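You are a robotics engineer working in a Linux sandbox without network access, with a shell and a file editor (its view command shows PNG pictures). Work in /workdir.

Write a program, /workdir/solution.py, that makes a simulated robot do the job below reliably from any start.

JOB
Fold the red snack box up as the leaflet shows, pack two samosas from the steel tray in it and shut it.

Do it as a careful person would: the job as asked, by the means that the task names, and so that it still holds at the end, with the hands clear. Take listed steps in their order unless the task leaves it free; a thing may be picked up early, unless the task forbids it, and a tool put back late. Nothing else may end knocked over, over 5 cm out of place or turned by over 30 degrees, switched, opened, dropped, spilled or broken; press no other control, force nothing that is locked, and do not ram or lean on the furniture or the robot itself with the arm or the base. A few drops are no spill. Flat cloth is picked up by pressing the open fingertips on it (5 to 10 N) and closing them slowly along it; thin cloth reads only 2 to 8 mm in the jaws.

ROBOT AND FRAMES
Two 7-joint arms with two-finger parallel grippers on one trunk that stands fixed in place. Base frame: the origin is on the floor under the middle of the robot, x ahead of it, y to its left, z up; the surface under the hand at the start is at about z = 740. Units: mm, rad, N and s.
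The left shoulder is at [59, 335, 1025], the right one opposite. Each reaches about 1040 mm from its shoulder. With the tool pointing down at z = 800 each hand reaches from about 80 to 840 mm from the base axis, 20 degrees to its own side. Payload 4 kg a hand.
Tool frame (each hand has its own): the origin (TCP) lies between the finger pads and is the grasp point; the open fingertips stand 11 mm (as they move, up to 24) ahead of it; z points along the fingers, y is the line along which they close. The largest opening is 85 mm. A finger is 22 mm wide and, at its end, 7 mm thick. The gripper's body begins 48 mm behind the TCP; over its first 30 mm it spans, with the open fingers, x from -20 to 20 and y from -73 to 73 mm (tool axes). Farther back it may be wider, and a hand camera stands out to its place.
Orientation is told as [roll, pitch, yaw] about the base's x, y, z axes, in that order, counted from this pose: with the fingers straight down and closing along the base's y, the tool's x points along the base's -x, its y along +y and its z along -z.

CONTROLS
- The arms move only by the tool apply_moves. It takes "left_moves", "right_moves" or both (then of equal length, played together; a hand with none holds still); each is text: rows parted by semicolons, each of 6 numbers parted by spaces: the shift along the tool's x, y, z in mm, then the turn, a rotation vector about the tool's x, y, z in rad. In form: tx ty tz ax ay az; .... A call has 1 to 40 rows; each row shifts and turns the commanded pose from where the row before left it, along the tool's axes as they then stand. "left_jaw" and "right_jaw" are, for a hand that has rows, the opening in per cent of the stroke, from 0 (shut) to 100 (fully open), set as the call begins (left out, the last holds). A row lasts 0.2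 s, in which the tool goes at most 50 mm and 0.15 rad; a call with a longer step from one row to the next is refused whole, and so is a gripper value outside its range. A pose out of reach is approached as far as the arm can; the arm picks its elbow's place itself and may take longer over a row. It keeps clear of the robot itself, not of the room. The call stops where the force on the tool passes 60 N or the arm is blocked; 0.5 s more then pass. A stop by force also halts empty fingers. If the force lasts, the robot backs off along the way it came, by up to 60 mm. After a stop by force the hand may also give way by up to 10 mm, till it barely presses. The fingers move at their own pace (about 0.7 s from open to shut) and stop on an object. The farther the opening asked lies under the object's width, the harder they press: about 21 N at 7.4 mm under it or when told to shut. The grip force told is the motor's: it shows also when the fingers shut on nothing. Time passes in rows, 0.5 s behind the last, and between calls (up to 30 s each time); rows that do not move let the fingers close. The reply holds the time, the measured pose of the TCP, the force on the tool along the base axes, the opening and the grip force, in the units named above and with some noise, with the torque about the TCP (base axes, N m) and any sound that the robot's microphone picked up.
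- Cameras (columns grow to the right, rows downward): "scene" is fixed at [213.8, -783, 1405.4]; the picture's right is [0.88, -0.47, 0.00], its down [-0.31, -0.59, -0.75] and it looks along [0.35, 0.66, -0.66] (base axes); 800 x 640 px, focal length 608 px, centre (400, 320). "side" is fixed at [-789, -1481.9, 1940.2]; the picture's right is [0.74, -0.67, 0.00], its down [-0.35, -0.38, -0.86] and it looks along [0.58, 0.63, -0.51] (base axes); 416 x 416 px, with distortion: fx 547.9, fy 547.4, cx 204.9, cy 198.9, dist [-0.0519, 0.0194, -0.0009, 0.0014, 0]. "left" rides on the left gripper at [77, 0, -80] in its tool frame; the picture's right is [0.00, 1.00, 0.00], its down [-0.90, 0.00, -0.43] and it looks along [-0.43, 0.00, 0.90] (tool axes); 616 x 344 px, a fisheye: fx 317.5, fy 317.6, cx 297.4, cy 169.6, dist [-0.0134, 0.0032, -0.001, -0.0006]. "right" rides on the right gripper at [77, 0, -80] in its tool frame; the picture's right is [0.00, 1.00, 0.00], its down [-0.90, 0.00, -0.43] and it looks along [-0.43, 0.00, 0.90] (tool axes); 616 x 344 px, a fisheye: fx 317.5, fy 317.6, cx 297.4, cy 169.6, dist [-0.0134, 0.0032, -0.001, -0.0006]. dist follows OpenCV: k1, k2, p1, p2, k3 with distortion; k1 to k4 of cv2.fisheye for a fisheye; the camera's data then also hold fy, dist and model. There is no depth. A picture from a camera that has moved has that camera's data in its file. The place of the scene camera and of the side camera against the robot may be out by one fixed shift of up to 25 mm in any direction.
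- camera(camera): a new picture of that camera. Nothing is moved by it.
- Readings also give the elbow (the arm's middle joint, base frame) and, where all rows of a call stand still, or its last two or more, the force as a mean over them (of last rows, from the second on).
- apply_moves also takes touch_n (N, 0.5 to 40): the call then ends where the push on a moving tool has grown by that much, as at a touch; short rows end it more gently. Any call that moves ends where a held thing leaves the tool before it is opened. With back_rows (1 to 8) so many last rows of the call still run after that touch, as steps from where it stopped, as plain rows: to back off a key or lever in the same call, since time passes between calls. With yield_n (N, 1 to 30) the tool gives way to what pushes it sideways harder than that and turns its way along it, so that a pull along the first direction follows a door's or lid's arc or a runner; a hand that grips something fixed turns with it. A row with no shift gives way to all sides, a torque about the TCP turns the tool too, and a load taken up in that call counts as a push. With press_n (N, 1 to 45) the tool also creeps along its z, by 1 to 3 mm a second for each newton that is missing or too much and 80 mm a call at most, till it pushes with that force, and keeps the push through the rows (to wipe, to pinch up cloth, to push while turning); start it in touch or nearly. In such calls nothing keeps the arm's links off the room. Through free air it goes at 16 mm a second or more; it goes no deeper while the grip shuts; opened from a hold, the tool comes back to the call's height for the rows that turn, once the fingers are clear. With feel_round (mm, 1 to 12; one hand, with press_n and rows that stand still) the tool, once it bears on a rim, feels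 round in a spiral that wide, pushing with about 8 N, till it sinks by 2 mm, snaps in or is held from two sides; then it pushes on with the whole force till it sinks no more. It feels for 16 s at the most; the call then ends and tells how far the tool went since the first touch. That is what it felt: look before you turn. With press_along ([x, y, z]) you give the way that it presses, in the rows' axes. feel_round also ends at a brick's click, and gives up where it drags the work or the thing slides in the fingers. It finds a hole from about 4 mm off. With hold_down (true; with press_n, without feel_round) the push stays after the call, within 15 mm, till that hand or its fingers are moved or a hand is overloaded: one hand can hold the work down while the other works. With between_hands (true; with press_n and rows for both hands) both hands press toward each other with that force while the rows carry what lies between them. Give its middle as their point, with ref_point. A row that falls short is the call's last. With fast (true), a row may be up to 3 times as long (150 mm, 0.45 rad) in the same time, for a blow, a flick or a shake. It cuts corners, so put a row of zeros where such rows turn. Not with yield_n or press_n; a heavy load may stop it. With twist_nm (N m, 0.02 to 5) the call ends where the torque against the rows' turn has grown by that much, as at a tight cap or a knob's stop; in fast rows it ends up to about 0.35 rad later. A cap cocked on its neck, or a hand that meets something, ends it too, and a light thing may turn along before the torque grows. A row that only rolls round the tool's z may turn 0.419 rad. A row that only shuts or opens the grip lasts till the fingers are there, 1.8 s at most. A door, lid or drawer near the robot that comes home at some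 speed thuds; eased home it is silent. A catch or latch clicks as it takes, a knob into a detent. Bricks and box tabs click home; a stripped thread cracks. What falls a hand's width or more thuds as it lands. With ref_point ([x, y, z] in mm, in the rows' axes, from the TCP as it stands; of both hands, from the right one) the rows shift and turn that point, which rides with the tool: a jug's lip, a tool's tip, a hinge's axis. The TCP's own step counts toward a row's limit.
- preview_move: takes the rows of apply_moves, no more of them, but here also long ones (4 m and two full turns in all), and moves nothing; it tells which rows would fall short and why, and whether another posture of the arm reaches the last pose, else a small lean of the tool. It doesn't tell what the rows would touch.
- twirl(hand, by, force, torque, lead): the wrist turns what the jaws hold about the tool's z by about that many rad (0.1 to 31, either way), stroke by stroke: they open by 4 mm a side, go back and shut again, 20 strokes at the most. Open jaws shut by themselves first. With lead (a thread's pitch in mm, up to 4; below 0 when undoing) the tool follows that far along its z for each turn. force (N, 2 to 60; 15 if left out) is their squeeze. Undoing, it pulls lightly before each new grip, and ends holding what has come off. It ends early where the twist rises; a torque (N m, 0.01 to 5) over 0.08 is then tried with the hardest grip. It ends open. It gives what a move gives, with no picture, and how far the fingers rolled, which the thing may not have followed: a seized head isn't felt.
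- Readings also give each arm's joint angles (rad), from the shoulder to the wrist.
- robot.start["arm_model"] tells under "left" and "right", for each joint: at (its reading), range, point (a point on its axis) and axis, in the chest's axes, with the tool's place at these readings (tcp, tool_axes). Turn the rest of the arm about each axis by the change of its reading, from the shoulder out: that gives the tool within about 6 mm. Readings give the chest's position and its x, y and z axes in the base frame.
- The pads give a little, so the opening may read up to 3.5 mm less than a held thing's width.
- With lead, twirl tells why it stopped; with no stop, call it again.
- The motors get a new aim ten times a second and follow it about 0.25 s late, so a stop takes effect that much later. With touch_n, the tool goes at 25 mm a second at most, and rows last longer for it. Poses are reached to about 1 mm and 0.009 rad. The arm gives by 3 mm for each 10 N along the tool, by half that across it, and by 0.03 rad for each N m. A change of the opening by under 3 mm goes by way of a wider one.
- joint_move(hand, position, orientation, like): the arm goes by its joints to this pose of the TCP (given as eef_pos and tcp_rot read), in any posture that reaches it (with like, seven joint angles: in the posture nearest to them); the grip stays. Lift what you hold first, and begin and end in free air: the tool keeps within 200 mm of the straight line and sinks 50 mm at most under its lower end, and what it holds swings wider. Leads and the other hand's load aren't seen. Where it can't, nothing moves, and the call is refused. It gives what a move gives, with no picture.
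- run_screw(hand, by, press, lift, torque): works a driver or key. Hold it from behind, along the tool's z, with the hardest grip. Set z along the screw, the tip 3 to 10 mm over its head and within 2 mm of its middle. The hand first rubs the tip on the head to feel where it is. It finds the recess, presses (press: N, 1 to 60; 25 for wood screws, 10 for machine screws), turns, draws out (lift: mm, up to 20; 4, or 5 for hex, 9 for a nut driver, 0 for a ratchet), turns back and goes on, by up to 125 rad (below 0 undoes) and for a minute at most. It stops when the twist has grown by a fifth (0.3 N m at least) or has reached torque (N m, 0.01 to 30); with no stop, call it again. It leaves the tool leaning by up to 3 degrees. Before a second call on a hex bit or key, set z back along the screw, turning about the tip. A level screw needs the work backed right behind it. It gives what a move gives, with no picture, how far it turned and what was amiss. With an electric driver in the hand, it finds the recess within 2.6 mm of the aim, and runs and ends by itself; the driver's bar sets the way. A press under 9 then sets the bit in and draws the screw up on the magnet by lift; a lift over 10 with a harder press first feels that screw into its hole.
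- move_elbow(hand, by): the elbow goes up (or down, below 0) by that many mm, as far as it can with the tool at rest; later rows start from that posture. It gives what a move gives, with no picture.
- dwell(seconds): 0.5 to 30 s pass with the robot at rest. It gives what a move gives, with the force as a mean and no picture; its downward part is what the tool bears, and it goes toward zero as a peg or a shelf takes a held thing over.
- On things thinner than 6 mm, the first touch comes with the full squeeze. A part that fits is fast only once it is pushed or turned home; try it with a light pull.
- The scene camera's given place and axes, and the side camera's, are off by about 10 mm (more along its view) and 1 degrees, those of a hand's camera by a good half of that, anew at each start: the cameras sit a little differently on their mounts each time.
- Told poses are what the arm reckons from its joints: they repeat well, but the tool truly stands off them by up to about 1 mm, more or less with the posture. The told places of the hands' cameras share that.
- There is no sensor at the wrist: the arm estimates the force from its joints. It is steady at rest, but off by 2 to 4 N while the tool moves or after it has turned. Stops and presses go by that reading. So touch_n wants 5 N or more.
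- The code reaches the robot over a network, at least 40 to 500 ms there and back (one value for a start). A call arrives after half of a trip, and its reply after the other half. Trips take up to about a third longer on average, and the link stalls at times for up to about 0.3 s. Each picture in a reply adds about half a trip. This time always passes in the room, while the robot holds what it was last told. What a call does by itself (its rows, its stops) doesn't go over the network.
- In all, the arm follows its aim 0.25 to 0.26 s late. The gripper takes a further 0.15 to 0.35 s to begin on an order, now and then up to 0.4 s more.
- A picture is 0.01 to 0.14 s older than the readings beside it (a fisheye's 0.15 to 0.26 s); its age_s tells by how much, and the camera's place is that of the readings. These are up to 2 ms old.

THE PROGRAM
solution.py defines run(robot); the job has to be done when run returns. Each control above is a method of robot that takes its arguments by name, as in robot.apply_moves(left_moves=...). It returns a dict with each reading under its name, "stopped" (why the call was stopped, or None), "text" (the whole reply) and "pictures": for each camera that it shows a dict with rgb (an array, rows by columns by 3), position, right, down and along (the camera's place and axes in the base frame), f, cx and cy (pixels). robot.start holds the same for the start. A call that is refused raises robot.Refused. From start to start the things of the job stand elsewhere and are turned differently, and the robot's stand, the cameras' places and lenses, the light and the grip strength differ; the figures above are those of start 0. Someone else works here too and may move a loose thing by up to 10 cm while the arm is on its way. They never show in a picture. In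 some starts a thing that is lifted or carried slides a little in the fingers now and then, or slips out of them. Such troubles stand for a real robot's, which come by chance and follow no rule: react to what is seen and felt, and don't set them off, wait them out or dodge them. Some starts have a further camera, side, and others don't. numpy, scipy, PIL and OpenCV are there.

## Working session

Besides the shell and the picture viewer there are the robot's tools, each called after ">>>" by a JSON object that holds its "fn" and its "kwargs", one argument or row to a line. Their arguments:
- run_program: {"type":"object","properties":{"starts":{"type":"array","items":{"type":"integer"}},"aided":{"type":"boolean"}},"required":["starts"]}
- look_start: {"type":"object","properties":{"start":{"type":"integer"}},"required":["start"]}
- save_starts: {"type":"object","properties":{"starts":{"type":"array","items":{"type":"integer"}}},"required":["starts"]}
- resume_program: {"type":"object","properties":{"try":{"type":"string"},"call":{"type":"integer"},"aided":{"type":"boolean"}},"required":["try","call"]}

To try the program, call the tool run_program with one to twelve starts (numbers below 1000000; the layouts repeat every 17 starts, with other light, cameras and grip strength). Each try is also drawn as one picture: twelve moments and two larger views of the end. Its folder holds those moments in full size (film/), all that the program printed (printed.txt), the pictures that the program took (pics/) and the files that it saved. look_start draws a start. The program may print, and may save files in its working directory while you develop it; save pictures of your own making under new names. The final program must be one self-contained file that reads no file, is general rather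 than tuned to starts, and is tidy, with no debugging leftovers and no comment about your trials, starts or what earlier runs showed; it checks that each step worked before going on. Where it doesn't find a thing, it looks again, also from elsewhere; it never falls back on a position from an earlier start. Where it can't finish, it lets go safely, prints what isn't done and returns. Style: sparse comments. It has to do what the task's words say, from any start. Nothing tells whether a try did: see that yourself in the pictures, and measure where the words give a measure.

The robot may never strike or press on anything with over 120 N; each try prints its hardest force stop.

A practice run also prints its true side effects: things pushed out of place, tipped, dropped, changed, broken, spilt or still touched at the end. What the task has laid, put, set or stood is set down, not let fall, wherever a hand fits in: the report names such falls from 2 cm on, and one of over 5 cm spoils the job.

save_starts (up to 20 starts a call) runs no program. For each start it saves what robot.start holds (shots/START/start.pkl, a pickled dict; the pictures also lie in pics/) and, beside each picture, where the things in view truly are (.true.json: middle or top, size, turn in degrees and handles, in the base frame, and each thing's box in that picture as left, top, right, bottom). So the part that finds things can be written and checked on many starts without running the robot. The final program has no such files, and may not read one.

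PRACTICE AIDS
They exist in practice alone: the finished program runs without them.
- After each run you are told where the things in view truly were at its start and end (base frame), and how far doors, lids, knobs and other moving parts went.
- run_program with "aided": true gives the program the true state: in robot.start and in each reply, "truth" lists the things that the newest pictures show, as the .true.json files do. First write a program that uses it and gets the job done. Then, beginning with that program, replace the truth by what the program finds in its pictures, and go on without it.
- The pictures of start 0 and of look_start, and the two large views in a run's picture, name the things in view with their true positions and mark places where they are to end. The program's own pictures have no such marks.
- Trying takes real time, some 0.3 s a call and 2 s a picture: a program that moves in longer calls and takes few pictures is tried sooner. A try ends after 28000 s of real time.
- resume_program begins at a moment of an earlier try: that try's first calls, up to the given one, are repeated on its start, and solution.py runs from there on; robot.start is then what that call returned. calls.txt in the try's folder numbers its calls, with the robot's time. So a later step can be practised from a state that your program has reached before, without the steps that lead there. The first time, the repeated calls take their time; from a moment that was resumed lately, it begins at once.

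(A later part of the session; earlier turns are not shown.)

>>> {"fn": "run_program", "kwargs": {
  "starts": [1011,2048,2065,2045,2049,2050,2051,2052,2053,2054,2055,2056],
  "aided": true
}}

```text
start 1011: the program ran to its end; ended at 861 s after 439 calls; force stops 0; side effects: none; picture: runs/071_start1011/film.png
truly, at the start (base frame, mm): red snack box middle [480.0, -325.0, 741.0], turned 168.0 degrees; samosa middle [480.0, 34.0, 753.0], turned -41.0 degrees; red snack box inside top [480.0, -327.0, 743.0], turned 168.0 degrees; samosa middle [526.0, 104.0, 753.0], turned 159.0 degrees; red snack box back wall middle [455.0, -439.0, 741.0], turned to -0.0 degrees (shut 90.0, open 0.0); red snack box left back ear middle [574.0, -464.0, 741.0], turned to 0.0 degrees (shut 90.0, open 0.0); red snack box left side middle [599.0, -351.0, 741.0], turned to 0.0 degrees (shut 90.0, open 0.0); steel tray middle [501.0, 69.0, 745.0], turned 147.0 degrees; red snack box right back ear middle [337.0, -412.0, 741.0], turned to 0.0 degrees (shut 90.0, open 0.0); red snack box right side middle [362.0, -299.0, 741.0], turned to 0.0 degrees (shut 90.0, open 0.0); red snack box lid middle [432.0, -547.0, 741.0], turned to 0.0 degrees (shut 90.0, open 0.0); red snack box front wall middle [505.0, -212.0, 741.0], turned to -0.0 degrees (shut 90.0, open 0.0); red snack box left lid wing middle [540.0, -574.0, 741.0], turned to 0.0 degrees (shut 90.0, open 0.0); red snack box right lid wing middle [322.0, -527.0, 741.0], turned to 0.0 degrees (shut 90.0, open 0.0); red snack box left front ear middle [624.0, -236.0, 741.0], turned to -0.0 degrees (shut 90.0, open 0.0); red snack box wall top middle [511.0, -184.0, 741.0], turned to -0.0 degrees (shut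 90.0, open 0.0)
truly, at the end (base frame, mm): red snack box middle [473.0, -224.0, 741.0], turned 175.0 degrees; samosa middle [503.0, -242.0, 752.0], turned 116.0 degrees; red snack box inside top [473.0, -226.0, 743.0], turned 175.0 degrees; samosa middle [442.0, -214.0, 752.0], turned -64.0 degrees; red snack box wall top middle [480.0, -136.0, 791.0], turned to 89.5 degrees (shut 90.0, open 0.0); red snack box right front ear middle [413.0, -131.0, 766.0], turned to 89.6 degrees (shut 90.0, open 0.0); red snack box front wall middle [480.0, -133.0, 766.0], turned to 89.4 degrees (shut 90.0, open 0.0); red snack box lid flap middle [479.0, -144.0, 768.0], turned to 86.3 degrees (shut 90.0, open 0.0); red snack box inner wall middle [480.0, -140.0, 766.0], turned to 89.7 degrees (shut 90.0, open 0.0); red snack box lid middle [472.0, -231.0, 789.0], turned to 93.3 degrees (shut 90.0, open 0.0); red snack box back wall middle [465.0, -317.0, 766.0], turned to 87.5 degrees (shut 90.0, open 0.0); red snack box right back ear middle [396.0, -307.0, 766.0], turned to 89.4 degrees (shut 90.0, open 0.0); red snack box left front ear middle [547.0, -142.0, 766.0], turned to 89.6 degrees (shut 90.0, open 0.0); red snack box right lid wing middle [381.0, -221.0, 770.0], turned to 90.1 degrees (shut 90.0, open 0.0); red snack box right side middle [376.0, -216.0, 766.0], turned to 89.4 degrees (shut 90.0, open 0.0); red snack box left back ear middle [535.0, -318.0, 766.0], turned to 89.4 degrees (shut 90.0, open 0.0)
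truly, parts that move: red snack box back wall turns from 90 (shut) to 0 (open) degrees: -0 at the start, -2.2 to 90.5 on the way, 87.5 at the end; red snack box left back ear turns from 90 (shut) to 0 (open) degrees: 0 at the start, -6.1 to 154.1 on the way, 89.4 at the end; red snack box left side turns from 90 (shut) to 0 (open) degrees: 0 at the start, -0.1 to 137.5 on the way, 89.4 at the end; red snack box right back ear turns from 90 (shut) to 0 (open) degrees: 0 at the start, -13.9 to 153.9 on the way, 89.4 at the end; red snack box right side turns from 90 (shut) to 0 (open) degrees: 0 at the start, 0 to 141.2 on the way, 89.4 at the end; red snack box lid turns from 90 (shut) to 0 (open) degrees: 0 at the start, -1.1 to 93.3 on the way, 93.3 at the end; red snack box front wall turns from 90 (shut) to 0 (open) degrees: -0 at the start, -0.1 to 92.1 on the way, 89.4 at the end; red snack box left lid wing turns from 90 (shut) to 0 (open) degrees: 0 at the start, 0 to 160.9 on the way, 91 at the end
The box is folded, holds two samosas and is shut.

start 2048: the program ran to its end; ended at 1042 s after 458 calls; force stops 0; side effects: none; picture: runs/071_start2048/film.png
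truly, at the start (base frame, mm): red snack box middle [480.0, -325.0, 741.0], turned 168.0 degrees; samosa middle [480.0, 34.0, 753.0], turned -41.0 degrees; red snack box inside top [480.0, -327.0, 743.0], turned 168.0 degrees; samosa middle [526.0, 104.0, 753.0], turned 159.0 degrees; red snack box left lid wing middle [540.0, -574.0, 741.0], turned to 0.0 degrees (shut 90.0, open 0.0); red snack box lid middle [432.0, -547.0, 741.0], turned to 0.0 degrees (shut 90.0, open 0.0); red snack box left back ear middle [574.0, -464.0, 741.0], turned to 0.0 degrees (shut 90.0, open 0.0); red snack box back wall middle [455.0, -439.0, 741.0], turned to -0.0 degrees (shut 90.0, open 0.0); red snack box lid flap middle [409.0, -651.0, 741.0], turned to 0.0 degrees (shut 90.0, open 0.0); red snack box right lid wing middle [322.0, -527.0, 741.0], turned to 0.0 degrees (shut 90.0, open 0.0); steel tray middle [501.0, 69.0, 745.0], turned 147.0 degrees; red snack box left side middle [599.0, -351.0, 741.0], turned to 0.0 degrees (shut 90.0, open 0.0); red snack box right back ear middle [337.0, -412.0, 741.0], turned to 0.0 degrees (shut 90.0, open 0.0); yellow baby t-shirt middle [723.0, -730.0, 763.0], its own corners (two of the hem, then the upper outer ends) [[779.0, -778.0, 775.0], [627.0, -780.0, 742.0], [709.0, -634.0, 741.0], [798.0, -761.0, 767.0]], the middle of its top edge [789.0, -775.0, 742.0], 25% lying open; red snack box right front ear middle [387.0, -185.0, 741.0], turned to -0.0 degrees (shut 90.0, open 0.0); red snack box right side middle [362.0, -299.0, 741.0], turned to 0.0 degrees (shut 90.0, open 0.0)
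truly, at the end (base frame, mm): red snack box middle [472.0, -227.0, 741.0], turned 176.0 degrees; red snack box inside top [472.0, -229.0, 743.0], turned 176.0 degrees; red snack box wall top middle [479.0, -139.0, 791.0], turned to 88.8 degrees (shut 90.0, open 0.0); red snack box right front ear middle [411.0, -134.0, 766.0], turned to 89.6 degrees (shut 90.0, open 0.0); red snack box front wall middle [479.0, -136.0, 766.0], turned to 89.4 degrees (shut 90.0, open 0.0); red snack box lid flap middle [478.0, -147.0, 768.0], turned to 86.4 degrees (shut 90.0, open 0.0); red snack box inner wall middle [478.0, -143.0, 767.0], turned to 90.4 degrees (shut 90.0, open 0.0); red snack box lid middle [472.0, -234.0, 789.0], turned to 93.2 degrees (shut 90.0, open 0.0); red snack box back wall middle [466.0, -320.0, 766.0], turned to 87.5 degrees (shut 90.0, open 0.0); red snack box right back ear middle [397.0, -310.0, 766.0], turned to 89.4 degrees (shut 90.0, open 0.0); red snack box left front ear middle [546.0, -144.0, 766.0], turned to 89.6 degrees (shut 90.0, open 0.0); red snack box right lid wing middle [384.0, -225.0, 771.0], turned to 101.4 degrees (shut 90.0, open 0.0); red snack box right side middle [376.0, -220.0, 766.0], turned to 89.3 degrees (shut 90.0, open 0.0); red snack box left back ear middle [535.0, -320.0, 766.0], turned to 89.4 degrees (shut 90.0, open 0.0); red snack box left lid wing middle [561.0, -238.0, 770.0], turned to 98.4 degrees (shut 90.0, open 0.0); red snack box left side middle [569.0, -234.0, 766.0], turned to 89.3 degrees (shut 90.0, open 0.0)
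truly, parts that move: red snack box left lid wing turns from 90 (shut) to 0 (open) degrees: 0 at the start, 0 to 167 on the way, 98.4 at the end; red snack box lid turns from 90 (shut) to 0 (open) degrees: 0 at the start, -1.1 to 93.2 on the way, 93.2 at the end; red snack box left back ear turns from 90 (shut) to 0 (open) degrees: 0 at the start, -6.5 to 155 on the way, 89.4 at the end; red snack box back wall turns from 90 (shut) to 0 (open) degrees: -0 at the start, -2.2 to 90.5 on the way, 87.5 at the end; red snack box lid flap turns from 90 (shut) to 0 (open) degrees: 0 at the start, -5.8 to 93.5 on the way, 86.4 at the end; red snack box right lid wing turns from 90 (shut) to 0 (open) degrees: 0 at the start, -0.3 to 172 on the way, 101.4 at the end; red snack box left side turns from 90 (shut) to 0 (open) degrees: 0 at the start, -0.1 to 137.7 on the way, 89.3 at the end; red snack box right back ear turns from 90 (shut) to 0 (open) degrees: 0 at the start, -14.6 to 153.5 on the way, 89.4 at the end
retreat at 258
retry bend the far wing (3,)
The box is folded, holds two samosas and is shut.

start 2065: the program ran to its end; ended at 855 s after 436 calls; force stops 0; side effects: none; picture: runs/071_start2065/film.png
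truly, at the start (base frame, mm): red snack box middle [480.0, -325.0, 741.0], turned 168.0 degrees; samosa middle [480.0, 34.0, 753.0], turned -41.0 degrees; red snack box inside top [480.0, -327.0, 743.0], turned 168.0 degrees; samosa middle [526.0, 104.0, 753.0], turned 159.0 degrees; red snack box back wall middle [456.0, -439.0, 741.0], turned to -0.0 degrees (shut 90.0, open 0.0); red snack box lid middle [432.0, -547.0, 741.0], turned to 0.0 degrees (shut 90.0, open 0.0); steel tray middle [501.0, 69.0, 745.0], turned 147.0 degrees; red snack box right back ear middle [338.0, -412.0, 741.0], turned to 0.0 degrees (shut 90.0, open 0.0); red snack box right lid wing middle [323.0, -527.0, 741.0], turned to 0.0 degrees (shut 90.0, open 0.0); red snack box left back ear middle [574.0, -464.0, 741.0], turned to 0.0 degrees (shut 90.0, open 0.0); red snack box left lid wing middle [540.0, -574.0, 741.0], turned to 0.0 degrees (shut 90.0, open 0.0); red snack box right side middle [362.0, -299.0, 741.0], turned to 0.0 degrees (shut 90.0, open 0.0); red snack box inner wall middle [517.0, -157.0, 741.0], turned to -0.0 degrees (shut 90.0, open 0.0); red snack box left side middle [599.0, -351.0, 741.0], turned to 0.0 degrees (shut 90.0, open 0.0); red snack box lid flap middle [409.0, -651.0, 741.0], turned to 0.0 degrees (shut 90.0, open 0.0); red snack box wall top middle [511.0, -184.0, 741.0], turned to -0.0 degrees (shut 90.0, open 0.0)
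truly, at the end (base frame, mm): red snack box middle [466.0, -232.0, 741.0], turned 175.0 degrees; samosa middle [493.0, -253.0, 752.0], turned 115.0 degrees; red snack box inside top [466.0, -234.0, 743.0], turned 175.0 degrees; samosa middle [435.0, -224.0, 752.0], turned -65.0 degrees; red snack box wall top middle [475.0, -144.0, 791.0], turned to 88.8 degrees (shut 90.0, open 0.0); red snack box right front ear middle [407.0, -138.0, 766.0], turned to 89.6 degrees (shut 90.0, open 0.0); red snack box front wall middle [475.0, -141.0, 766.0], turned to 89.4 degrees (shut 90.0, open 0.0); red snack box inner wall middle [474.0, -148.0, 767.0], turned to 90.6 degrees (shut 90.0, open 0.0); red snack box lid flap middle [474.0, -152.0, 767.0], turned to 85.9 degrees (shut 90.0, open 0.0); red snack box back wall middle [457.0, -324.0, 766.0], turned to 87.5 degrees (shut 90.0, open 0.0); red snack box right back ear middle [389.0, -313.0, 766.0], turned to 89.4 degrees (shut 90.0, open 0.0); red snack box lid middle [465.0, -239.0, 789.0], turned to 93.5 degrees (shut 90.0, open 0.0); red snack box left front ear middle [542.0, -150.0, 766.0], turned to 89.6 degrees (shut 90.0, open 0.0); red snack box right lid wing middle [375.0, -227.0, 770.0], turned to 92.7 degrees (shut 90.0, open 0.0); red snack box right side middle [370.0, -223.0, 766.0], turned to 89.4 degrees (shut 90.0, open 0.0); red snack box left back ear middle [527.0, -327.0, 766.0], turned to 89.4 degrees (shut 90.0, open 0.0)
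truly, parts that move: red snack box back wall turns from 90 (shut) to 0 (open) degrees: -0 at the start, -2.3 to 90.5 on the way, 87.5 at the end; red snack box lid turns from 90 (shut) to 0 (open) degrees: 0 at the start, -1.1 to 93.5 on the way, 93.5 at the end; red snack box right back ear turns from 90 (shut) to 0 (open) degrees: 0 at the start, -14.3 to 153.6 on the way, 89.4 at the end; red snack box right lid wing turns from 90 (shut) to 0 (open) degrees: 0 at the start, 0 to 159.1 on the way, 92.7 at the end; red snack box left back ear turns from 90 (shut) to 0 (open) degrees: 0 at the start, -7.5 to 152.8 on the way, 89.4 at the end; red snack box left lid wing turns from 90 (shut) to 0 (open) degrees: 0 at the start, 0 to 158.4 on the way, 92.2 at the end; red snack box right side turns from 90 (shut) to 0 (open) degrees: 0 at the start, 0 to 141.4 on the way, 89.4 at the end; red snack box inner wall turns from 90 (shut) to 0 (open) degrees: -0 at the start, -0 to 121.7 on the way, 90.6 at the end
The box is folded, holds two samosas and is shut.

start 2045: the program ran to its end; ended at 75 s after 36 calls; force stops 0; side effects: none; picture: runs/071_start2045/film.png
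truly, at the start (base frame, mm): red snack box middle [408.0, -256.0, 741.0], turned 165.0 degrees; samosa middle [335.0, 89.0, 753.0], turned -44.0 degrees; red snack box inside top [408.0, -258.0, 743.0], turned 165.0 degrees; samosa middle [385.0, 155.0, 753.0], turned 156.0 degrees; steel tray middle [358.0, 122.0, 745.0], turned 144.0 degrees; red snack box inner wall middle [451.0, -90.0, 741.0], turned to 0.0 degrees (shut 90.0, open 0.0); red snack box wall top middle [444.0, -117.0, 741.0], turned to -0.0 degrees (shut 90.0, open 0.0); red snack box left back ear middle [496.0, -399.0, 741.0], turned to 0.0 degrees (shut 90.0, open 0.0); red snack box left lid wing middle [457.0, -507.0, 741.0], turned to 0.0 degrees (shut 90.0, open 0.0); red snack box front wall middle [437.0, -144.0, 741.0], turned to -0.0 degrees (shut 90.0, open 0.0); red snack box right front ear middle [321.0, -112.0, 741.0], turned to -0.0 degrees (shut 90.0, open 0.0); red snack box back wall middle [379.0, -369.0, 741.0], turned to -0.0 degrees (shut 90.0, open 0.0); red snack box lid middle [350.0, -476.0, 741.0], turned to 0.0 degrees (shut 90.0, open 0.0); red snack box left side middle [525.0, -287.0, 741.0], turned to 0.0 degrees (shut 90.0, open 0.0); red snack box left front ear middle [555.0, -173.0, 741.0], turned to -0.0 degrees (shut 90.0, open 0.0); red snack box lid flap middle [324.0, -579.0, 741.0], turned to 0.0 degrees (shut 90.0, open 0.0)
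truly, at the end (base frame, mm): red snack box middle [408.0, -256.0, 741.0], turned 165.0 degrees; samosa middle [335.0, 89.0, 753.0], turned -44.0 degrees; red snack box inside top [408.0, -258.0, 743.0], turned 165.0 degrees; samosa middle [385.0, 155.0, 753.0], turned 156.0 degrees; red snack box inner wall middle [451.0, -90.0, 741.0], turned to 0.0 degrees (shut 90.0, open 0.0); red snack box wall top middle [444.0, -117.0, 741.0], turned to -0.0 degrees (shut 90.0, open 0.0); red snack box front wall middle [437.0, -144.0, 741.0], turned to -0.0 degrees (shut 90.0, open 0.0); red snack box left back ear middle [496.0, -399.0, 741.0], turned to 0.0 degrees (shut 90.0, open 0.0); red snack box left lid wing middle [457.0, -507.0, 741.0], turned to 0.0 degrees (shut 90.0, open 0.0); red snack box left front ear middle [555.0, -173.0, 741.0], turned to -0.0 degrees (shut 90.0, open 0.0); red snack box back wall middle [379.0, -369.0, 741.0], turned to -0.0 degrees (shut 90.0, open 0.0); red snack box lid middle [350.0, -476.0, 741.0], turned to 0.0 degrees (shut 90.0, open 0.0); red snack box right front ear middle [321.0, -112.0, 741.0], turned to -0.0 degrees (shut 90.0, open 0.0); red snack box left side middle [525.0, -287.0, 741.0], turned to 0.0 degrees (shut 90.0, open 0.0); red snack box lid flap middle [324.0, -579.0, 741.0], turned to 0.0 degrees (shut 90.0, open 0.0); red snack box right lid wing middle [242.0, -451.0, 741.0], turned to 0.0 degrees (shut 90.0, open 0.0)
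truly, parts that move: red snack box inner wall turns from 90 (shut) to 0 (open) degrees: 0 at the start, 0 to 0 on the way, 0 at the end; red snack box wall top turns from 90 (shut) to 0 (open) degrees: -0 at the start, -0 to -0 on the way, -0 at the end; red snack box left back ear turns from 90 (shut) to 0 (open) degrees: 0 at the start, 0 to 0 on the way, 0 at the end; red snack box left lid wing turns from 90 (shut) to 0 (open) degrees: 0 at the start, 0 to 0 on the way, 0 at the end; red snack box front wall turns from 90 (shut) to 0 (open) degrees: -0 at the start, -0 to -0 on the way, -0 at the end; red snack box right front ear turns from 90 (shut) to 0 (open) degrees: -0 at the start, -0 to -0 on the way, -0 at the end; red snack box back wall turns from 90 (shut) to 0 (open) degrees: -0 at the start, -0 to -0 on the way, -0 at the end; red snack box lid turns from 90 (shut) to 0 (open) degrees: 0 at the start, 0 to 0 on the way, 0 at the end
retreat at 30
Stopped: stopped in row 17 (left hand): the arm was blocked; the commanded pose is now the measured one. Not done: raise the near side, raise the far side, turn the far back ear in, turn the near back ear in, turn the far front ear in, turn the near front ear in, roll the front wall, lock the front wall, raise the back wall, bend the far wing, bend the near wing, crease the near wing, crease the far wing, bend the flap, pack two samosas, shut the lid.

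start 2049: the program ran to its end; ended at 1047 s after 441 calls; force stops 0; side effects: none; picture: runs/071_start2049/film.png
truly, at the start (base frame, mm): red snack box middle [591.0, -158.0, 741.0], turned -158.0 degrees; samosa middle [465.0, 135.0, 753.0], turned -68.0 degrees; red snack box inside top [592.0, -160.0, 743.0], turned -158.0 degrees; samosa middle [537.0, 176.0, 753.0], turned 132.0 degrees; red snack box right side middle [479.0, -203.0, 741.0], turned to 0.0 degrees (shut 90.0, open 0.0); red snack box right back ear middle [521.0, -310.0, 741.0], turned to 0.0 degrees (shut 90.0, open 0.0); red snack box back wall middle [634.0, -266.0, 741.0], turned to -0.0 degrees (shut 90.0, open 0.0); red snack box right front ear middle [435.0, -94.0, 741.0], turned to -0.0 degrees (shut 90.0, open 0.0); steel tray middle [499.0, 156.0, 745.0], turned 120.0 degrees; red snack box right lid wing middle [573.0, -413.0, 741.0], turned to 0.0 degrees (shut 90.0, open 0.0); red snack box front wall middle [548.0, -50.0, 741.0], turned to -0.0 degrees (shut 90.0, open 0.0); red snack box wall top middle [538.0, -24.0, 741.0], turned to -0.0 degrees (shut 90.0, open 0.0); red snack box lid middle [675.0, -370.0, 741.0], turned to 0.0 degrees (shut 90.0, open 0.0); red snack box inner wall middle [528.0, 1.0, 741.0], turned to 0.0 degrees (shut 90.0, open 0.0); red snack box left side middle [704.0, -114.0, 741.0], turned to 0.0 degrees (shut 90.0, open 0.0); red snack box left back ear middle [746.0, -221.0, 741.0], turned to 0.0 degrees (shut 90.0, open 0.0)
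truly, at the end (base frame, mm): red snack box middle [506.0, -182.0, 741.0], turned 179.0 degrees; red snack box inside top [506.0, -183.0, 743.0], turned 179.0 degrees; samosa middle [473.0, -174.0, 752.0], turned -60.0 degrees; red snack box wall top middle [508.0, -93.0, 791.0], turned to 88.7 degrees (shut 90.0, open 0.0); red snack box right front ear middle [440.0, -92.0, 766.0], turned to 89.6 degrees (shut 90.0, open 0.0); red snack box front wall middle [508.0, -90.0, 766.0], turned to 89.4 degrees (shut 90.0, open 0.0); red snack box inner wall middle [508.0, -97.0, 767.0], turned to 90.7 degrees (shut 90.0, open 0.0); red snack box lid flap middle [508.0, -101.0, 767.0], turned to 85.8 degrees (shut 90.0, open 0.0); red snack box right back ear middle [435.0, -269.0, 766.0], turned to 89.4 degrees (shut 90.0, open 0.0); red snack box back wall middle [504.0, -274.0, 766.0], turned to 87.5 degrees (shut 90.0, open 0.0); red snack box lid middle [506.0, -189.0, 789.0], turned to 93.6 degrees (shut 90.0, open 0.0); red snack box left front ear middle [575.0, -95.0, 766.0], turned to 89.6 degrees (shut 90.0, open 0.0); red snack box right lid wing middle [416.0, -184.0, 770.0], turned to 95.9 degrees (shut 90.0, open 0.0); red snack box right side middle [409.0, -180.0, 766.0], turned to 89.4 degrees (shut 90.0, open 0.0); red snack box left back ear middle [573.0, -272.0, 766.0], turned to 89.4 degrees (shut 90.0, open 0.0); red snack box left lid wing middle [596.0, -188.0, 770.0], turned to 96.6 degrees (shut 90.0, open 0.0)
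truly, parts that move: red snack box right side turns from 90 (shut) to 0 (open) degrees: 0 at the start, 0 to 140.3 on the way, 89.4 at the end; red snack box right back ear turns from 90 (shut) to 0 (open) degrees: 0 at the start, -12 to 152.4 on the way, 89.4 at the end; red snack box back wall turns from 90 (shut) to 0 (open) degrees: -0 at the start, -2.2 to 90.5 on the way, 87.5 at the end; red snack box right front ear turns from 90 (shut) to 0 (open) degrees: -0 at the start, -12.1 to 134.1 on the way, 89.6 at the end; red snack box right lid wing turns from 90 (shut) to 0 (open) degrees: 0 at the start, 0 to 167.1 on the way, 95.9 at the end; red snack box front wall turns from 90 (shut) to 0 (open) degrees: -0 at the start, -0.1 to 91.8 on the way, 89.4 at the end; red snack box wall top turns from 90 (shut) to 0 (open) degrees: -0 at the start, -0 to 94.2 on the way, 88.7 at the end; red snack box lid turns from 90 (shut) to 0 (open) degrees: 0 at the start, -1.1 to 93.6 on the way, 93.6 at the end
The box is folded, holds two samosas and is shut.

start 2050: the program ran to its end; ended at 1076 s after 446 calls; force stops 0; side effects: none; picture: runs/071_start2050/film.png
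truly, at the start (base frame, mm): red snack box middle [538.0, -154.0, 741.0], turned 141.0 degrees; samosa middle [449.0, 198.0, 753.0], turned -63.0 degrees; red snack box inside top [537.0, -155.0, 743.0], turned 141.0 degrees; samosa middle [517.0, 246.0, 753.0], turned 137.0 degrees; steel tray middle [481.0, 223.0, 745.0], turned 125.0 degrees; red snack box back wall middle [465.0, -245.0, 741.0], turned to -0.0 degrees (shut 90.0, open 0.0); red snack box left back ear middle [560.0, -320.0, 741.0], turned to 0.0 degrees (shut 90.0, open 0.0); red snack box left side middle [633.0, -230.0, 741.0], turned to 0.0 degrees (shut 90.0, open 0.0); red snack box right back ear middle [371.0, -169.0, 741.0], turned to 0.0 degrees (shut 90.0, open 0.0); red snack box right side middle [443.0, -78.0, 741.0], turned to 0.0 degrees (shut 90.0, open 0.0); red snack box lid middle [396.0, -331.0, 741.0], turned to 0.0 degrees (shut 90.0, open 0.0); red snack box front wall middle [611.0, -63.0, 741.0], turned to -0.0 degrees (shut 90.0, open 0.0); red snack box left lid wing middle [481.0, -403.0, 741.0], turned to 0.0 degrees (shut 90.0, open 0.0); red snack box right lid wing middle [307.0, -265.0, 741.0], turned to 0.0 degrees (shut 90.0, open 0.0); red snack box wall top middle [628.0, -41.0, 741.0], turned to -0.0 degrees (shut 90.0, open 0.0); red snack box left front ear middle [706.0, -138.0, 741.0], turned to -0.0 degrees (shut 90.0, open 0.0)
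truly, at the end (base frame, mm): red snack box middle [465.0, -129.0, 741.0], turned 178.0 degrees; red snack box inside top [465.0, -130.0, 743.0], turned 178.0 degrees; samosa middle [435.0, -123.0, 752.0], turned -63.0 degrees; red snack box wall top middle [469.0, -40.0, 791.0], turned to 89.7 degrees (shut 90.0, open 0.0); red snack box right front ear middle [402.0, -38.0, 766.0], turned to 89.6 degrees (shut 90.0, open 0.0); red snack box front wall middle [469.0, -37.0, 766.0], turned to 89.4 degrees (shut 90.0, open 0.0); red snack box inner wall middle [468.0, -44.0, 766.0], turned to 89.5 degrees (shut 90.0, open 0.0); red snack box lid flap middle [468.0, -48.0, 767.0], turned to 85.9 degrees (shut 90.0, open 0.0); red snack box back wall middle [462.0, -221.0, 766.0], turned to 87.5 degrees (shut 90.0, open 0.0); red snack box lid middle [465.0, -136.0, 789.0], turned to 93.7 degrees (shut 90.0, open 0.0); red snack box right back ear middle [393.0, -214.0, 766.0], turned to 89.5 degrees (shut 90.0, open 0.0); red snack box left front ear middle [536.0, -43.0, 766.0], turned to 89.6 degrees (shut 90.0, open 0.0); red snack box right lid wing middle [374.0, -129.0, 769.0], turned to 92.0 degrees (shut 90.0, open 0.0); red snack box right side middle [369.0, -125.0, 766.0], turned to 90.8 degrees (shut 90.0, open 0.0); red snack box left back ear middle [531.0, -220.0, 766.0], turned to 89.4 degrees (shut 90.0, open 0.0); red snack box left lid wing middle [557.0, -136.0, 769.0], turned to 91.4 degrees (shut 90.0, open 0.0)
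truly, parts that move: red snack box back wall turns from 90 (shut) to 0 (open) degrees: -0 at the start, -2.1 to 90.6 on the way, 87.5 at the end; red snack box left back ear turns from 90 (shut) to 0 (open) degrees: 0 at the start, -7.9 to 152.2 on the way, 89.4 at the end; red snack box left side turns from 90 (shut) to 0 (open) degrees: 0 at the start, 0 to 138.4 on the way, 89.4 at the end; red snack box right back ear turns from 90 (shut) to 0 (open) degrees: 0 at the start, -12.5 to 159.7 on the way, 89.5 at the end; red snack box right side turns from 90 (shut) to 0 (open) degrees: 0 at the start, 0 to 140.6 on the way, 90.8 at the end; red snack box lid turns from 90 (shut) to 0 (open) degrees: 0 at the start, -1 to 93.7 on the way, 93.7 at the end; red snack box front wall turns from 90 (shut) to 0 (open) degrees: -0 at the start, -0.1 to 91.8 on the way, 89.4 at the end; red snack box left lid wing turns from 90 (shut) to 0 (open) degrees: 0 at the start, 0 to 156.8 on the way, 91.4 at the end
The box is folded, holds two samosas and is shut.

start 2051: the program ran to its end; ended at 969 s after 440 calls; force stops 0; side effects: none; picture: runs/071_start2051/film.png
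truly, at the start (base frame, mm): red snack box middle [384.0, -157.0, 741.0], turned -164.0 degrees; samosa middle [341.0, 180.0, 753.0], turned -93.0 degrees; red snack box inside top [384.0, -159.0, 743.0], turned -164.0 degrees; samosa middle [421.0, 158.0, 753.0], turned 67.0 degrees; steel tray middle [382.0, 167.0, 745.0], turned -105.0 degrees; red baby t-shirt middle [673.0, 267.0, 760.0], its own corners (two of the hem, then the upper outer ends) [[629.0, 288.0, 741.0], [661.0, 285.0, 742.0], [611.0, 298.0, 743.0], [704.0, 213.0, 741.0]], the middle of its top edge [680.0, 336.0, 742.0], 28% lying open; red snack box left back ear middle [532.0, -236.0, 741.0], turned to 0.0 degrees (shut 90.0, open 0.0); red snack box back wall middle [415.0, -269.0, 741.0], turned to -0.0 degrees (shut 90.0, open 0.0); red snack box left front ear middle [469.0, -12.0, 741.0], turned to -0.0 degrees (shut 90.0, open 0.0); red snack box left lid wing middle [553.0, -350.0, 741.0], turned to 0.0 degrees (shut 90.0, open 0.0); red snack box left side middle [501.0, -125.0, 741.0], turned to 0.0 degrees (shut 90.0, open 0.0); red snack box lid middle [445.0, -376.0, 741.0], turned to 0.0 degrees (shut 90.0, open 0.0); leaflet middle [750.0, -184.0, 873.0], turned -83.0 degrees; red snack box inner wall middle [338.0, 8.0, 741.0], turned to 0.0 degrees (shut 90.0, open 0.0); red snack box wall top middle [345.0, -19.0, 741.0], turned to -0.0 degrees (shut 90.0, open 0.0); red snack box right back ear middle [298.0, -301.0, 741.0], turned to 0.0 degrees (shut 90.0, open 0.0)
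truly, at the end (base frame, mm): red snack box middle [431.0, -155.0, 741.0], turned -177.0 degrees; samosa middle [462.0, -149.0, 752.0], turned 64.0 degrees; red snack box inside top [431.0, -157.0, 743.0], turned -177.0 degrees; samosa middle [402.0, -175.0, 752.0], turned -115.0 degrees; red snack box wall top middle [426.0, -67.0, 791.0], turned to 90.0 degrees (shut 90.0, open 0.0); red snack box right front ear middle [358.0, -71.0, 766.0], turned to 89.6 degrees (shut 90.0, open 0.0); red snack box lid flap middle [426.0, -75.0, 770.0], turned to 86.9 degrees (shut 90.0, open 0.0); red snack box front wall middle [426.0, -64.0, 766.0], turned to 89.4 degrees (shut 90.0, open 0.0); red snack box inner wall middle [426.0, -71.0, 766.0], turned to 89.2 degrees (shut 90.0, open 0.0); red snack box right back ear middle [367.0, -248.0, 766.0], turned to 89.4 degrees (shut 90.0, open 0.0); red snack box lid middle [431.0, -163.0, 790.0], turned to 92.7 degrees (shut 90.0, open 0.0); red snack box back wall middle [436.0, -248.0, 766.0], turned to 87.4 degrees (shut 90.0, open 0.0); red snack box left front ear middle [493.0, -63.0, 766.0], turned to 89.6 degrees (shut 90.0, open 0.0); red snack box right lid wing middle [341.0, -164.0, 771.0], turned to 94.6 degrees (shut 90.0, open 0.0); red snack box right side middle [334.0, -161.0, 766.0], turned to 89.3 degrees (shut 90.0, open 0.0); red snack box left back ear middle [505.0, -240.0, 766.0], turned to 89.4 degrees (shut 90.0, open 0.0)
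truly, parts that move: red snack box left back ear turns from 90 (shut) to 0 (open) degrees: 0 at the start, -8.4 to 153.1 on the way, 89.4 at the end; red snack box back wall turns from 90 (shut) to 0 (open) degrees: -0 at the start, -2.2 to 90.5 on the way, 87.4 at the end; red snack box left front ear turns from 90 (shut) to 0 (open) degrees: -0 at the start, -8.4 to 136.9 on the way, 89.6 at the end; red snack box left lid wing turns from 90 (shut) to 0 (open) degrees: 0 at the start, 0 to 160.4 on the way, 93.4 at the end; red snack box left side turns from 90 (shut) to 0 (open) degrees: 0 at the start, 0 to 138.6 on the way, 89.3 at the end; red snack box lid turns from 90 (shut) to 0 (open) degrees: 0 at the start, -1.1 to 92.7 on the way, 92.7 at the end; red snack box inner wall turns from 90 (shut) to 0 (open) degrees: 0 at the start, 0 to 122.5 on the way, 89.2 at the end; red snack box wall top turns from 90 (shut) to 0 (open) degrees: -0 at the start, -0 to 94.9 on the way, 90 at the end
The box is folded, holds two samosas and is shut.

start 2052: the program ran to its end; ended at 933 s after 439 calls; force stops 0; side effects: none; picture: runs/071_start2052/film.png
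truly, at the start (base frame, mm): red snack box middle [404.0, -208.0, 741.0], turned 178.0 degrees; samosa middle [395.0, 133.0, 753.0], turned 48.0 degrees; red snack box inside top [404.0, -209.0, 743.0], turned 178.0 degrees; samosa middle [327.0, 180.0, 753.0], turned -112.0 degrees; red snack box left back ear middle [522.0, -327.0, 741.0], turned to 0.0 degrees (shut 90.0, open 0.0); red snack box left lid wing middle [509.0, -441.0, 741.0], turned to 0.0 degrees (shut 90.0, open 0.0); red snack box back wall middle [401.0, -324.0, 741.0], turned to -0.0 degrees (shut 90.0, open 0.0); red snack box left side middle [525.0, -211.0, 741.0], turned to 0.0 degrees (shut 90.0, open 0.0); red snack box lid middle [398.0, -435.0, 741.0], turned to 0.0 degrees (shut 90.0, open 0.0); leaflet middle [694.0, -152.0, 873.0], turned -90.0 degrees; steel tray middle [361.0, 155.0, 745.0], turned -124.0 degrees; red snack box lid flap middle [395.0, -541.0, 741.0], turned to 0.0 degrees (shut 90.0, open 0.0); red snack box inner wall middle [409.0, -36.0, 741.0], turned to 0.0 degrees (shut 90.0, open 0.0); red snack box right back ear middle [280.0, -320.0, 741.0], turned to 0.0 degrees (shut 90.0, open 0.0); red snack box left front ear middle [528.0, -94.0, 741.0], turned to -0.0 degrees (shut 90.0, open 0.0); red snack box right lid wing middle [286.0, -435.0, 741.0], turned to 0.0 degrees (shut 90.0, open 0.0)
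truly, at the end (base frame, mm): red snack box middle [422.0, -213.0, 741.0], turned -177.0 degrees; samosa middle [453.0, -205.0, 752.0], turned 62.0 degrees; red snack box inside top [423.0, -214.0, 743.0], turned -177.0 degrees; samosa middle [392.0, -231.0, 752.0], turned -119.0 degrees; red snack box wall top middle [418.0, -124.0, 791.0], turned to 89.3 degrees (shut 90.0, open 0.0); red snack box right front ear middle [351.0, -128.0, 766.0], turned to 89.6 degrees (shut 90.0, open 0.0); red snack box front wall middle [418.0, -121.0, 766.0], turned to 89.4 degrees (shut 90.0, open 0.0); red snack box lid flap middle [419.0, -133.0, 768.0], turned to 86.4 degrees (shut 90.0, open 0.0); red snack box inner wall middle [418.0, -128.0, 767.0], turned to 89.9 degrees (shut 90.0, open 0.0); red snack box lid middle [423.0, -220.0, 789.0], turned to 93.2 degrees (shut 90.0, open 0.0); red snack box back wall middle [427.0, -305.0, 766.0], turned to 87.5 degrees (shut 90.0, open 0.0); red snack box right back ear middle [358.0, -304.0, 766.0], turned to 89.4 degrees (shut 90.0, open 0.0); red snack box left front ear middle [486.0, -121.0, 766.0], turned to 89.6 degrees (shut 90.0, open 0.0); red snack box right lid wing middle [334.0, -221.0, 770.0], turned to 99.3 degrees (shut 90.0, open 0.0); red snack box right side middle [326.0, -217.0, 766.0], turned to 90.0 degrees (shut 90.0, open 0.0); red snack box left back ear middle [496.0, -298.0, 766.0], turned to 89.4 degrees (shut 90.0, open 0.0)
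truly, parts that move: red snack box left back ear turns from 90 (shut) to 0 (open) degrees: 0 at the start, -8.4 to 153.7 on the way, 89.4 at the end; red snack box left lid wing turns from 90 (shut) to 0 (open) degrees: 0 at the start, 0 to 162.9 on the way, 94.2 at the end; red snack box back wall turns from 90 (shut) to 0 (open) degrees: -0 at the start, -2.2 to 90.5 on the way, 87.5 at the end; red snack box left side turns from 90 (shut) to 0 (open) degrees: 0 at the start, 0 to 138.6 on the way, 89.3 at the end; red snack box lid turns from 90 (shut) to 0 (open) degrees: 0 at the start, -1.1 to 93.2 on the way, 93.2 at the end; red snack box lid flap turns from 90 (shut) to 0 (open) degrees: 0 at the start, -5.2 to 93.6 on the way, 86.4 at the end; red snack box inner wall turns from 90 (shut) to 0 (open) degrees: 0 at the start, 0 to 121.6 on the way, 89.9 at the end; red snack box right back ear turns from 90 (shut) to 0 (open) degrees: 0 at the start, -14.1 to 157.7 on the way, 89.4 at the end
The box is folded, holds two samosas and is shut.

start 2053: the program ran to its end; ended at 929 s after 444 calls; force stops 0; side effects: none; picture: runs/071_start2053/film.png
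truly, at the start (base frame, mm): red snack box middle [329.0, -44.0, 741.0], turned -178.0 degrees; samosa middle [449.0, 274.0, 753.0], turned 26.0 degrees; red snack box inside top [329.0, -46.0, 743.0], turned -178.0 degrees; samosa middle [429.0, 354.0, 753.0], turned -174.0 degrees; red snack box left back ear middle [455.0, -155.0, 741.0], turned to 0.0 degrees (shut 90.0, open 0.0); red snack box left side middle [451.0, -39.0, 741.0], turned to 0.0 degrees (shut 90.0, open 0.0); red snack box left lid wing middle [449.0, -270.0, 741.0], turned to 0.0 degrees (shut 90.0, open 0.0); leaflet middle [698.0, 58.0, 873.0], turned -94.0 degrees; red snack box back wall middle [334.0, -160.0, 741.0], turned to -0.0 degrees (shut 90.0, open 0.0); steel tray middle [440.0, 316.0, 745.0], turned 14.0 degrees; red snack box left front ear middle [446.0, 78.0, 741.0], turned to -0.0 degrees (shut 90.0, open 0.0); red snack box lid middle [338.0, -271.0, 741.0], turned to 0.0 degrees (shut 90.0, open 0.0); red baby t-shirt middle [673.0, 417.0, 760.0], its own corners (two of the hem, then the upper outer ends) [[629.0, 438.0, 741.0], [661.0, 434.0, 742.0], [611.0, 447.0, 743.0], [704.0, 363.0, 741.0]], the middle of its top edge [681.0, 486.0, 742.0], 28% lying open; red snack box front wall middle [325.0, 72.0, 741.0], turned to -0.0 degrees (shut 90.0, open 0.0); red snack box wall top middle [324.0, 100.0, 741.0], turned to -0.0 degrees (shut 90.0, open 0.0); red snack box lid flap middle [342.0, -377.0, 741.0], turned to 0.0 degrees (shut 90.0, open 0.0)
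truly, at the end (base frame, mm): red snack box middle [412.0, -44.0, 741.0], turned -177.0 degrees; samosa middle [442.0, -36.0, 752.0], turned 62.0 degrees; red snack box inside top [412.0, -45.0, 743.0], turned -177.0 degrees; samosa middle [375.0, -50.0, 752.0], turned -178.0 degrees; red snack box wall top middle [408.0, 45.0, 791.0], turned to 86.8 degrees (shut 90.0, open 0.0); red snack box right front ear middle [341.0, 41.0, 766.0], turned to 89.6 degrees (shut 90.0, open 0.0); red snack box front wall middle [408.0, 48.0, 766.0], turned to 89.4 degrees (shut 90.0, open 0.0); red snack box inner wall middle [408.0, 41.0, 767.0], turned to 92.4 degrees (shut 90.0, open 0.0); red snack box lid flap middle [409.0, 36.0, 767.0], turned to 86.2 degrees (shut 90.0, open 0.0); red snack box lid middle [413.0, -51.0, 789.0], turned to 93.5 degrees (shut 90.0, open 0.0); red snack box back wall middle [417.0, -136.0, 766.0], turned to 87.5 degrees (shut 90.0, open 0.0); red snack box right back ear middle [347.0, -135.0, 766.0], turned to 89.5 degrees (shut 90.0, open 0.0); red snack box left front ear middle [476.0, 48.0, 766.0], turned to 89.6 degrees (shut 90.0, open 0.0); red snack box right lid wing middle [324.0, -52.0, 770.0], turned to 101.2 degrees (shut 90.0, open 0.0); red snack box right side middle [316.0, -48.0, 766.0], turned to 89.4 degrees (shut 90.0, open 0.0); red snack box left back ear middle [486.0, -129.0, 766.0], turned to 89.5 degrees (shut 90.0, open 0.0)
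truly, parts that move: red snack box left back ear turns from 90 (shut) to 0 (open) degrees: 0 at the start, -7.9 to 154.1 on the way, 89.5 at the end; red snack box left side turns from 90 (shut) to 0 (open) degrees: 0 at the start, 0 to 138.4 on the way, 89.4 at the end; red snack box left lid wing turns from 90 (shut) to 0 (open) degrees: 0 at the start, 0 to 172 on the way, 101.2 at the end; red snack box back wall turns from 90 (shut) to 0 (open) degrees: -0 at the start, -2.2 to 90.6 on the way, 87.5 at the end; red snack box left front ear turns from 90 (shut) to 0 (open) degrees: -0 at the start, -7.9 to 137.4 on the way, 89.6 at the end; red snack box lid turns from 90 (shut) to 0 (open) degrees: 0 at the start, -1.1 to 93.5 on the way, 93.5 at the end; red snack box front wall turns from 90 (shut) to 0 (open) degrees: -0 at the start, -0 to 92.5 on the way, 89.4 at the end; red snack box wall top turns from 90 (shut) to 0 (open) degrees: -0 at the start, -0 to 91.2 on the way, 86.8 at the end
The box is folded, holds two samosas and is shut.

start 2054: the program ran to its end; ended at 835 s after 428 calls; force stops 0; side effects: none; picture: runs/071_start2054/film.png
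truly, at the start (base frame, mm): red snack box middle [411.0, -46.0, 741.0], turned -178.0 degrees; samosa middle [455.0, 287.0, 753.0], turned -8.0 degrees; red snack box inside top [411.0, -48.0, 743.0], turned -178.0 degrees; samosa middle [484.0, 365.0, 753.0], turned 152.0 degrees; red snack box left side middle [532.0, -42.0, 741.0], turned to 0.0 degrees (shut 90.0, open 0.0); red snack box left back ear middle [536.0, -158.0, 741.0], turned to 0.0 degrees (shut 90.0, open 0.0); leaflet middle [742.0, -67.0, 873.0], turned -87.0 degrees; red snack box back wall middle [415.0, -162.0, 741.0], turned to -0.0 degrees (shut 90.0, open 0.0); steel tray middle [471.0, 327.0, 745.0], turned -20.0 degrees; red snack box left front ear middle [528.0, 75.0, 741.0], turned to -0.0 degrees (shut 90.0, open 0.0); red snack box left lid wing middle [530.0, -273.0, 741.0], turned to 0.0 degrees (shut 90.0, open 0.0); red snack box front wall middle [408.0, 70.0, 741.0], turned to -0.0 degrees (shut 90.0, open 0.0); red snack box lid middle [419.0, -273.0, 741.0], turned to 0.0 degrees (shut 90.0, open 0.0); red snack box wall top middle [407.0, 98.0, 741.0], turned to -0.0 degrees (shut 90.0, open 0.0); red snack box right side middle [290.0, -50.0, 741.0], turned to 0.0 degrees (shut 90.0, open 0.0); red snack box inner wall middle [406.0, 125.0, 741.0], turned to 0.0 degrees (shut 90.0, open 0.0)
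truly, at the end (base frame, mm): red snack box middle [419.0, -41.0, 741.0], turned -175.0 degrees; samosa middle [464.0, -30.0, 752.0], turned -53.0 degrees; red snack box inside top [419.0, -43.0, 743.0], turned -175.0 degrees; samosa middle [376.0, -61.0, 752.0], turned 127.0 degrees; red snack box wall top middle [411.0, 47.0, 791.0], turned to 90.0 degrees (shut 90.0, open 0.0); red snack box right front ear middle [344.0, 41.0, 766.0], turned to 89.6 degrees (shut 90.0, open 0.0); red snack box front wall middle [411.0, 50.0, 766.0], turned to 89.4 degrees (shut 90.0, open 0.0); red snack box lid flap middle [412.0, 39.0, 768.0], turned to 86.5 degrees (shut 90.0, open 0.0); red snack box inner wall middle [412.0, 43.0, 766.0], turned to 89.1 degrees (shut 90.0, open 0.0); red snack box back wall middle [427.0, -133.0, 766.0], turned to 87.5 degrees (shut 90.0, open 0.0); red snack box lid middle [420.0, -48.0, 790.0], turned to 93.1 degrees (shut 90.0, open 0.0); red snack box right back ear middle [358.0, -135.0, 766.0], turned to 89.4 degrees (shut 90.0, open 0.0); red snack box left front ear middle [478.0, 53.0, 766.0], turned to 89.6 degrees (shut 90.0, open 0.0); red snack box right lid wing middle [330.0, -53.0, 770.0], turned to 95.7 degrees (shut 90.0, open 0.0); red snack box right side middle [323.0, -50.0, 766.0], turned to 89.4 degrees (shut 90.0, open 0.0); red snack box left back ear middle [496.0, -123.0, 766.0], turned to 89.4 degrees (shut 90.0, open 0.0)
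truly, parts that move: red snack box left side turns from 90 (shut) to 0 (open) degrees: 0 at the start, 0 to 138.2 on the way, 89.3 at the end; red snack box left back ear turns from 90 (shut) to 0 (open) degrees: 0 at the start, -7.6 to 151 on the way, 89.4 at the end; red snack box back wall turns from 90 (shut) to 0 (open) degrees: -0 at the start, -2.3 to 90.5 on the way, 87.5 at the end; red snack box left front ear turns from 90 (shut) to 0 (open) degrees: -0 at the start, -7.6 to 137 on the way, 89.6 at the end; red snack box left lid wing turns from 90 (shut) to 0 (open) degrees: 0 at the start, 0 to 166.4 on the way, 96.8 at the end; red snack box front wall turns from 90 (shut) to 0 (open) degrees: -0 at the start, -0.1 to 91.9 on the way, 89.4 at the end; red snack box lid turns from 90 (shut) to 0 (open) degrees: 0 at the start, -1.1 to 93.1 on the way, 93.1 at the end; red snack box wall top turns from 90 (shut) to 0 (open) degrees: -0 at the start, -0 to 93.9 on the way, 90 at the end
The box is folded, holds two samosas and is shut.

start 2055: the program ran to its end; ended at 968 s after 428 calls; force stops 0; side effects: none; picture: runs/071_start2055/film.png
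truly, at the start (base frame, mm): red snack box middle [436.0, -215.0, 741.0], turned 169.0 degrees; samosa middle [322.0, 201.0, 753.0], turned -152.0 degrees; red snack box inside top [436.0, -217.0, 743.0], turned 169.0 degrees; samosa middle [370.0, 133.0, 753.0], turned 48.0 degrees; red snack box left side middle [555.0, -238.0, 741.0], turned to 0.0 degrees (shut 90.0, open 0.0); red snack box back wall middle [415.0, -330.0, 741.0], turned to -0.0 degrees (shut 90.0, open 0.0); red snack box left back ear middle [534.0, -351.0, 741.0], turned to 0.0 degrees (shut 90.0, open 0.0); steel tray middle [347.0, 169.0, 745.0], turned 36.0 degrees; red snack box front wall middle [458.0, -101.0, 741.0], turned to -0.0 degrees (shut 90.0, open 0.0); red snack box right side middle [317.0, -193.0, 741.0], turned to 0.0 degrees (shut 90.0, open 0.0); red snack box left front ear middle [577.0, -122.0, 741.0], turned to -0.0 degrees (shut 90.0, open 0.0); red snack box right back ear middle [296.0, -307.0, 741.0], turned to 0.0 degrees (shut 90.0, open 0.0); red snack box lid middle [394.0, -439.0, 741.0], turned to 0.0 degrees (shut 90.0, open 0.0); red snack box wall top middle [463.0, -74.0, 741.0], turned to -0.0 degrees (shut 90.0, open 0.0); red snack box left lid wing middle [503.0, -462.0, 741.0], turned to 0.0 degrees (shut 90.0, open 0.0); red snack box inner wall middle [468.0, -47.0, 741.0], turned to 0.0 degrees (shut 90.0, open 0.0)
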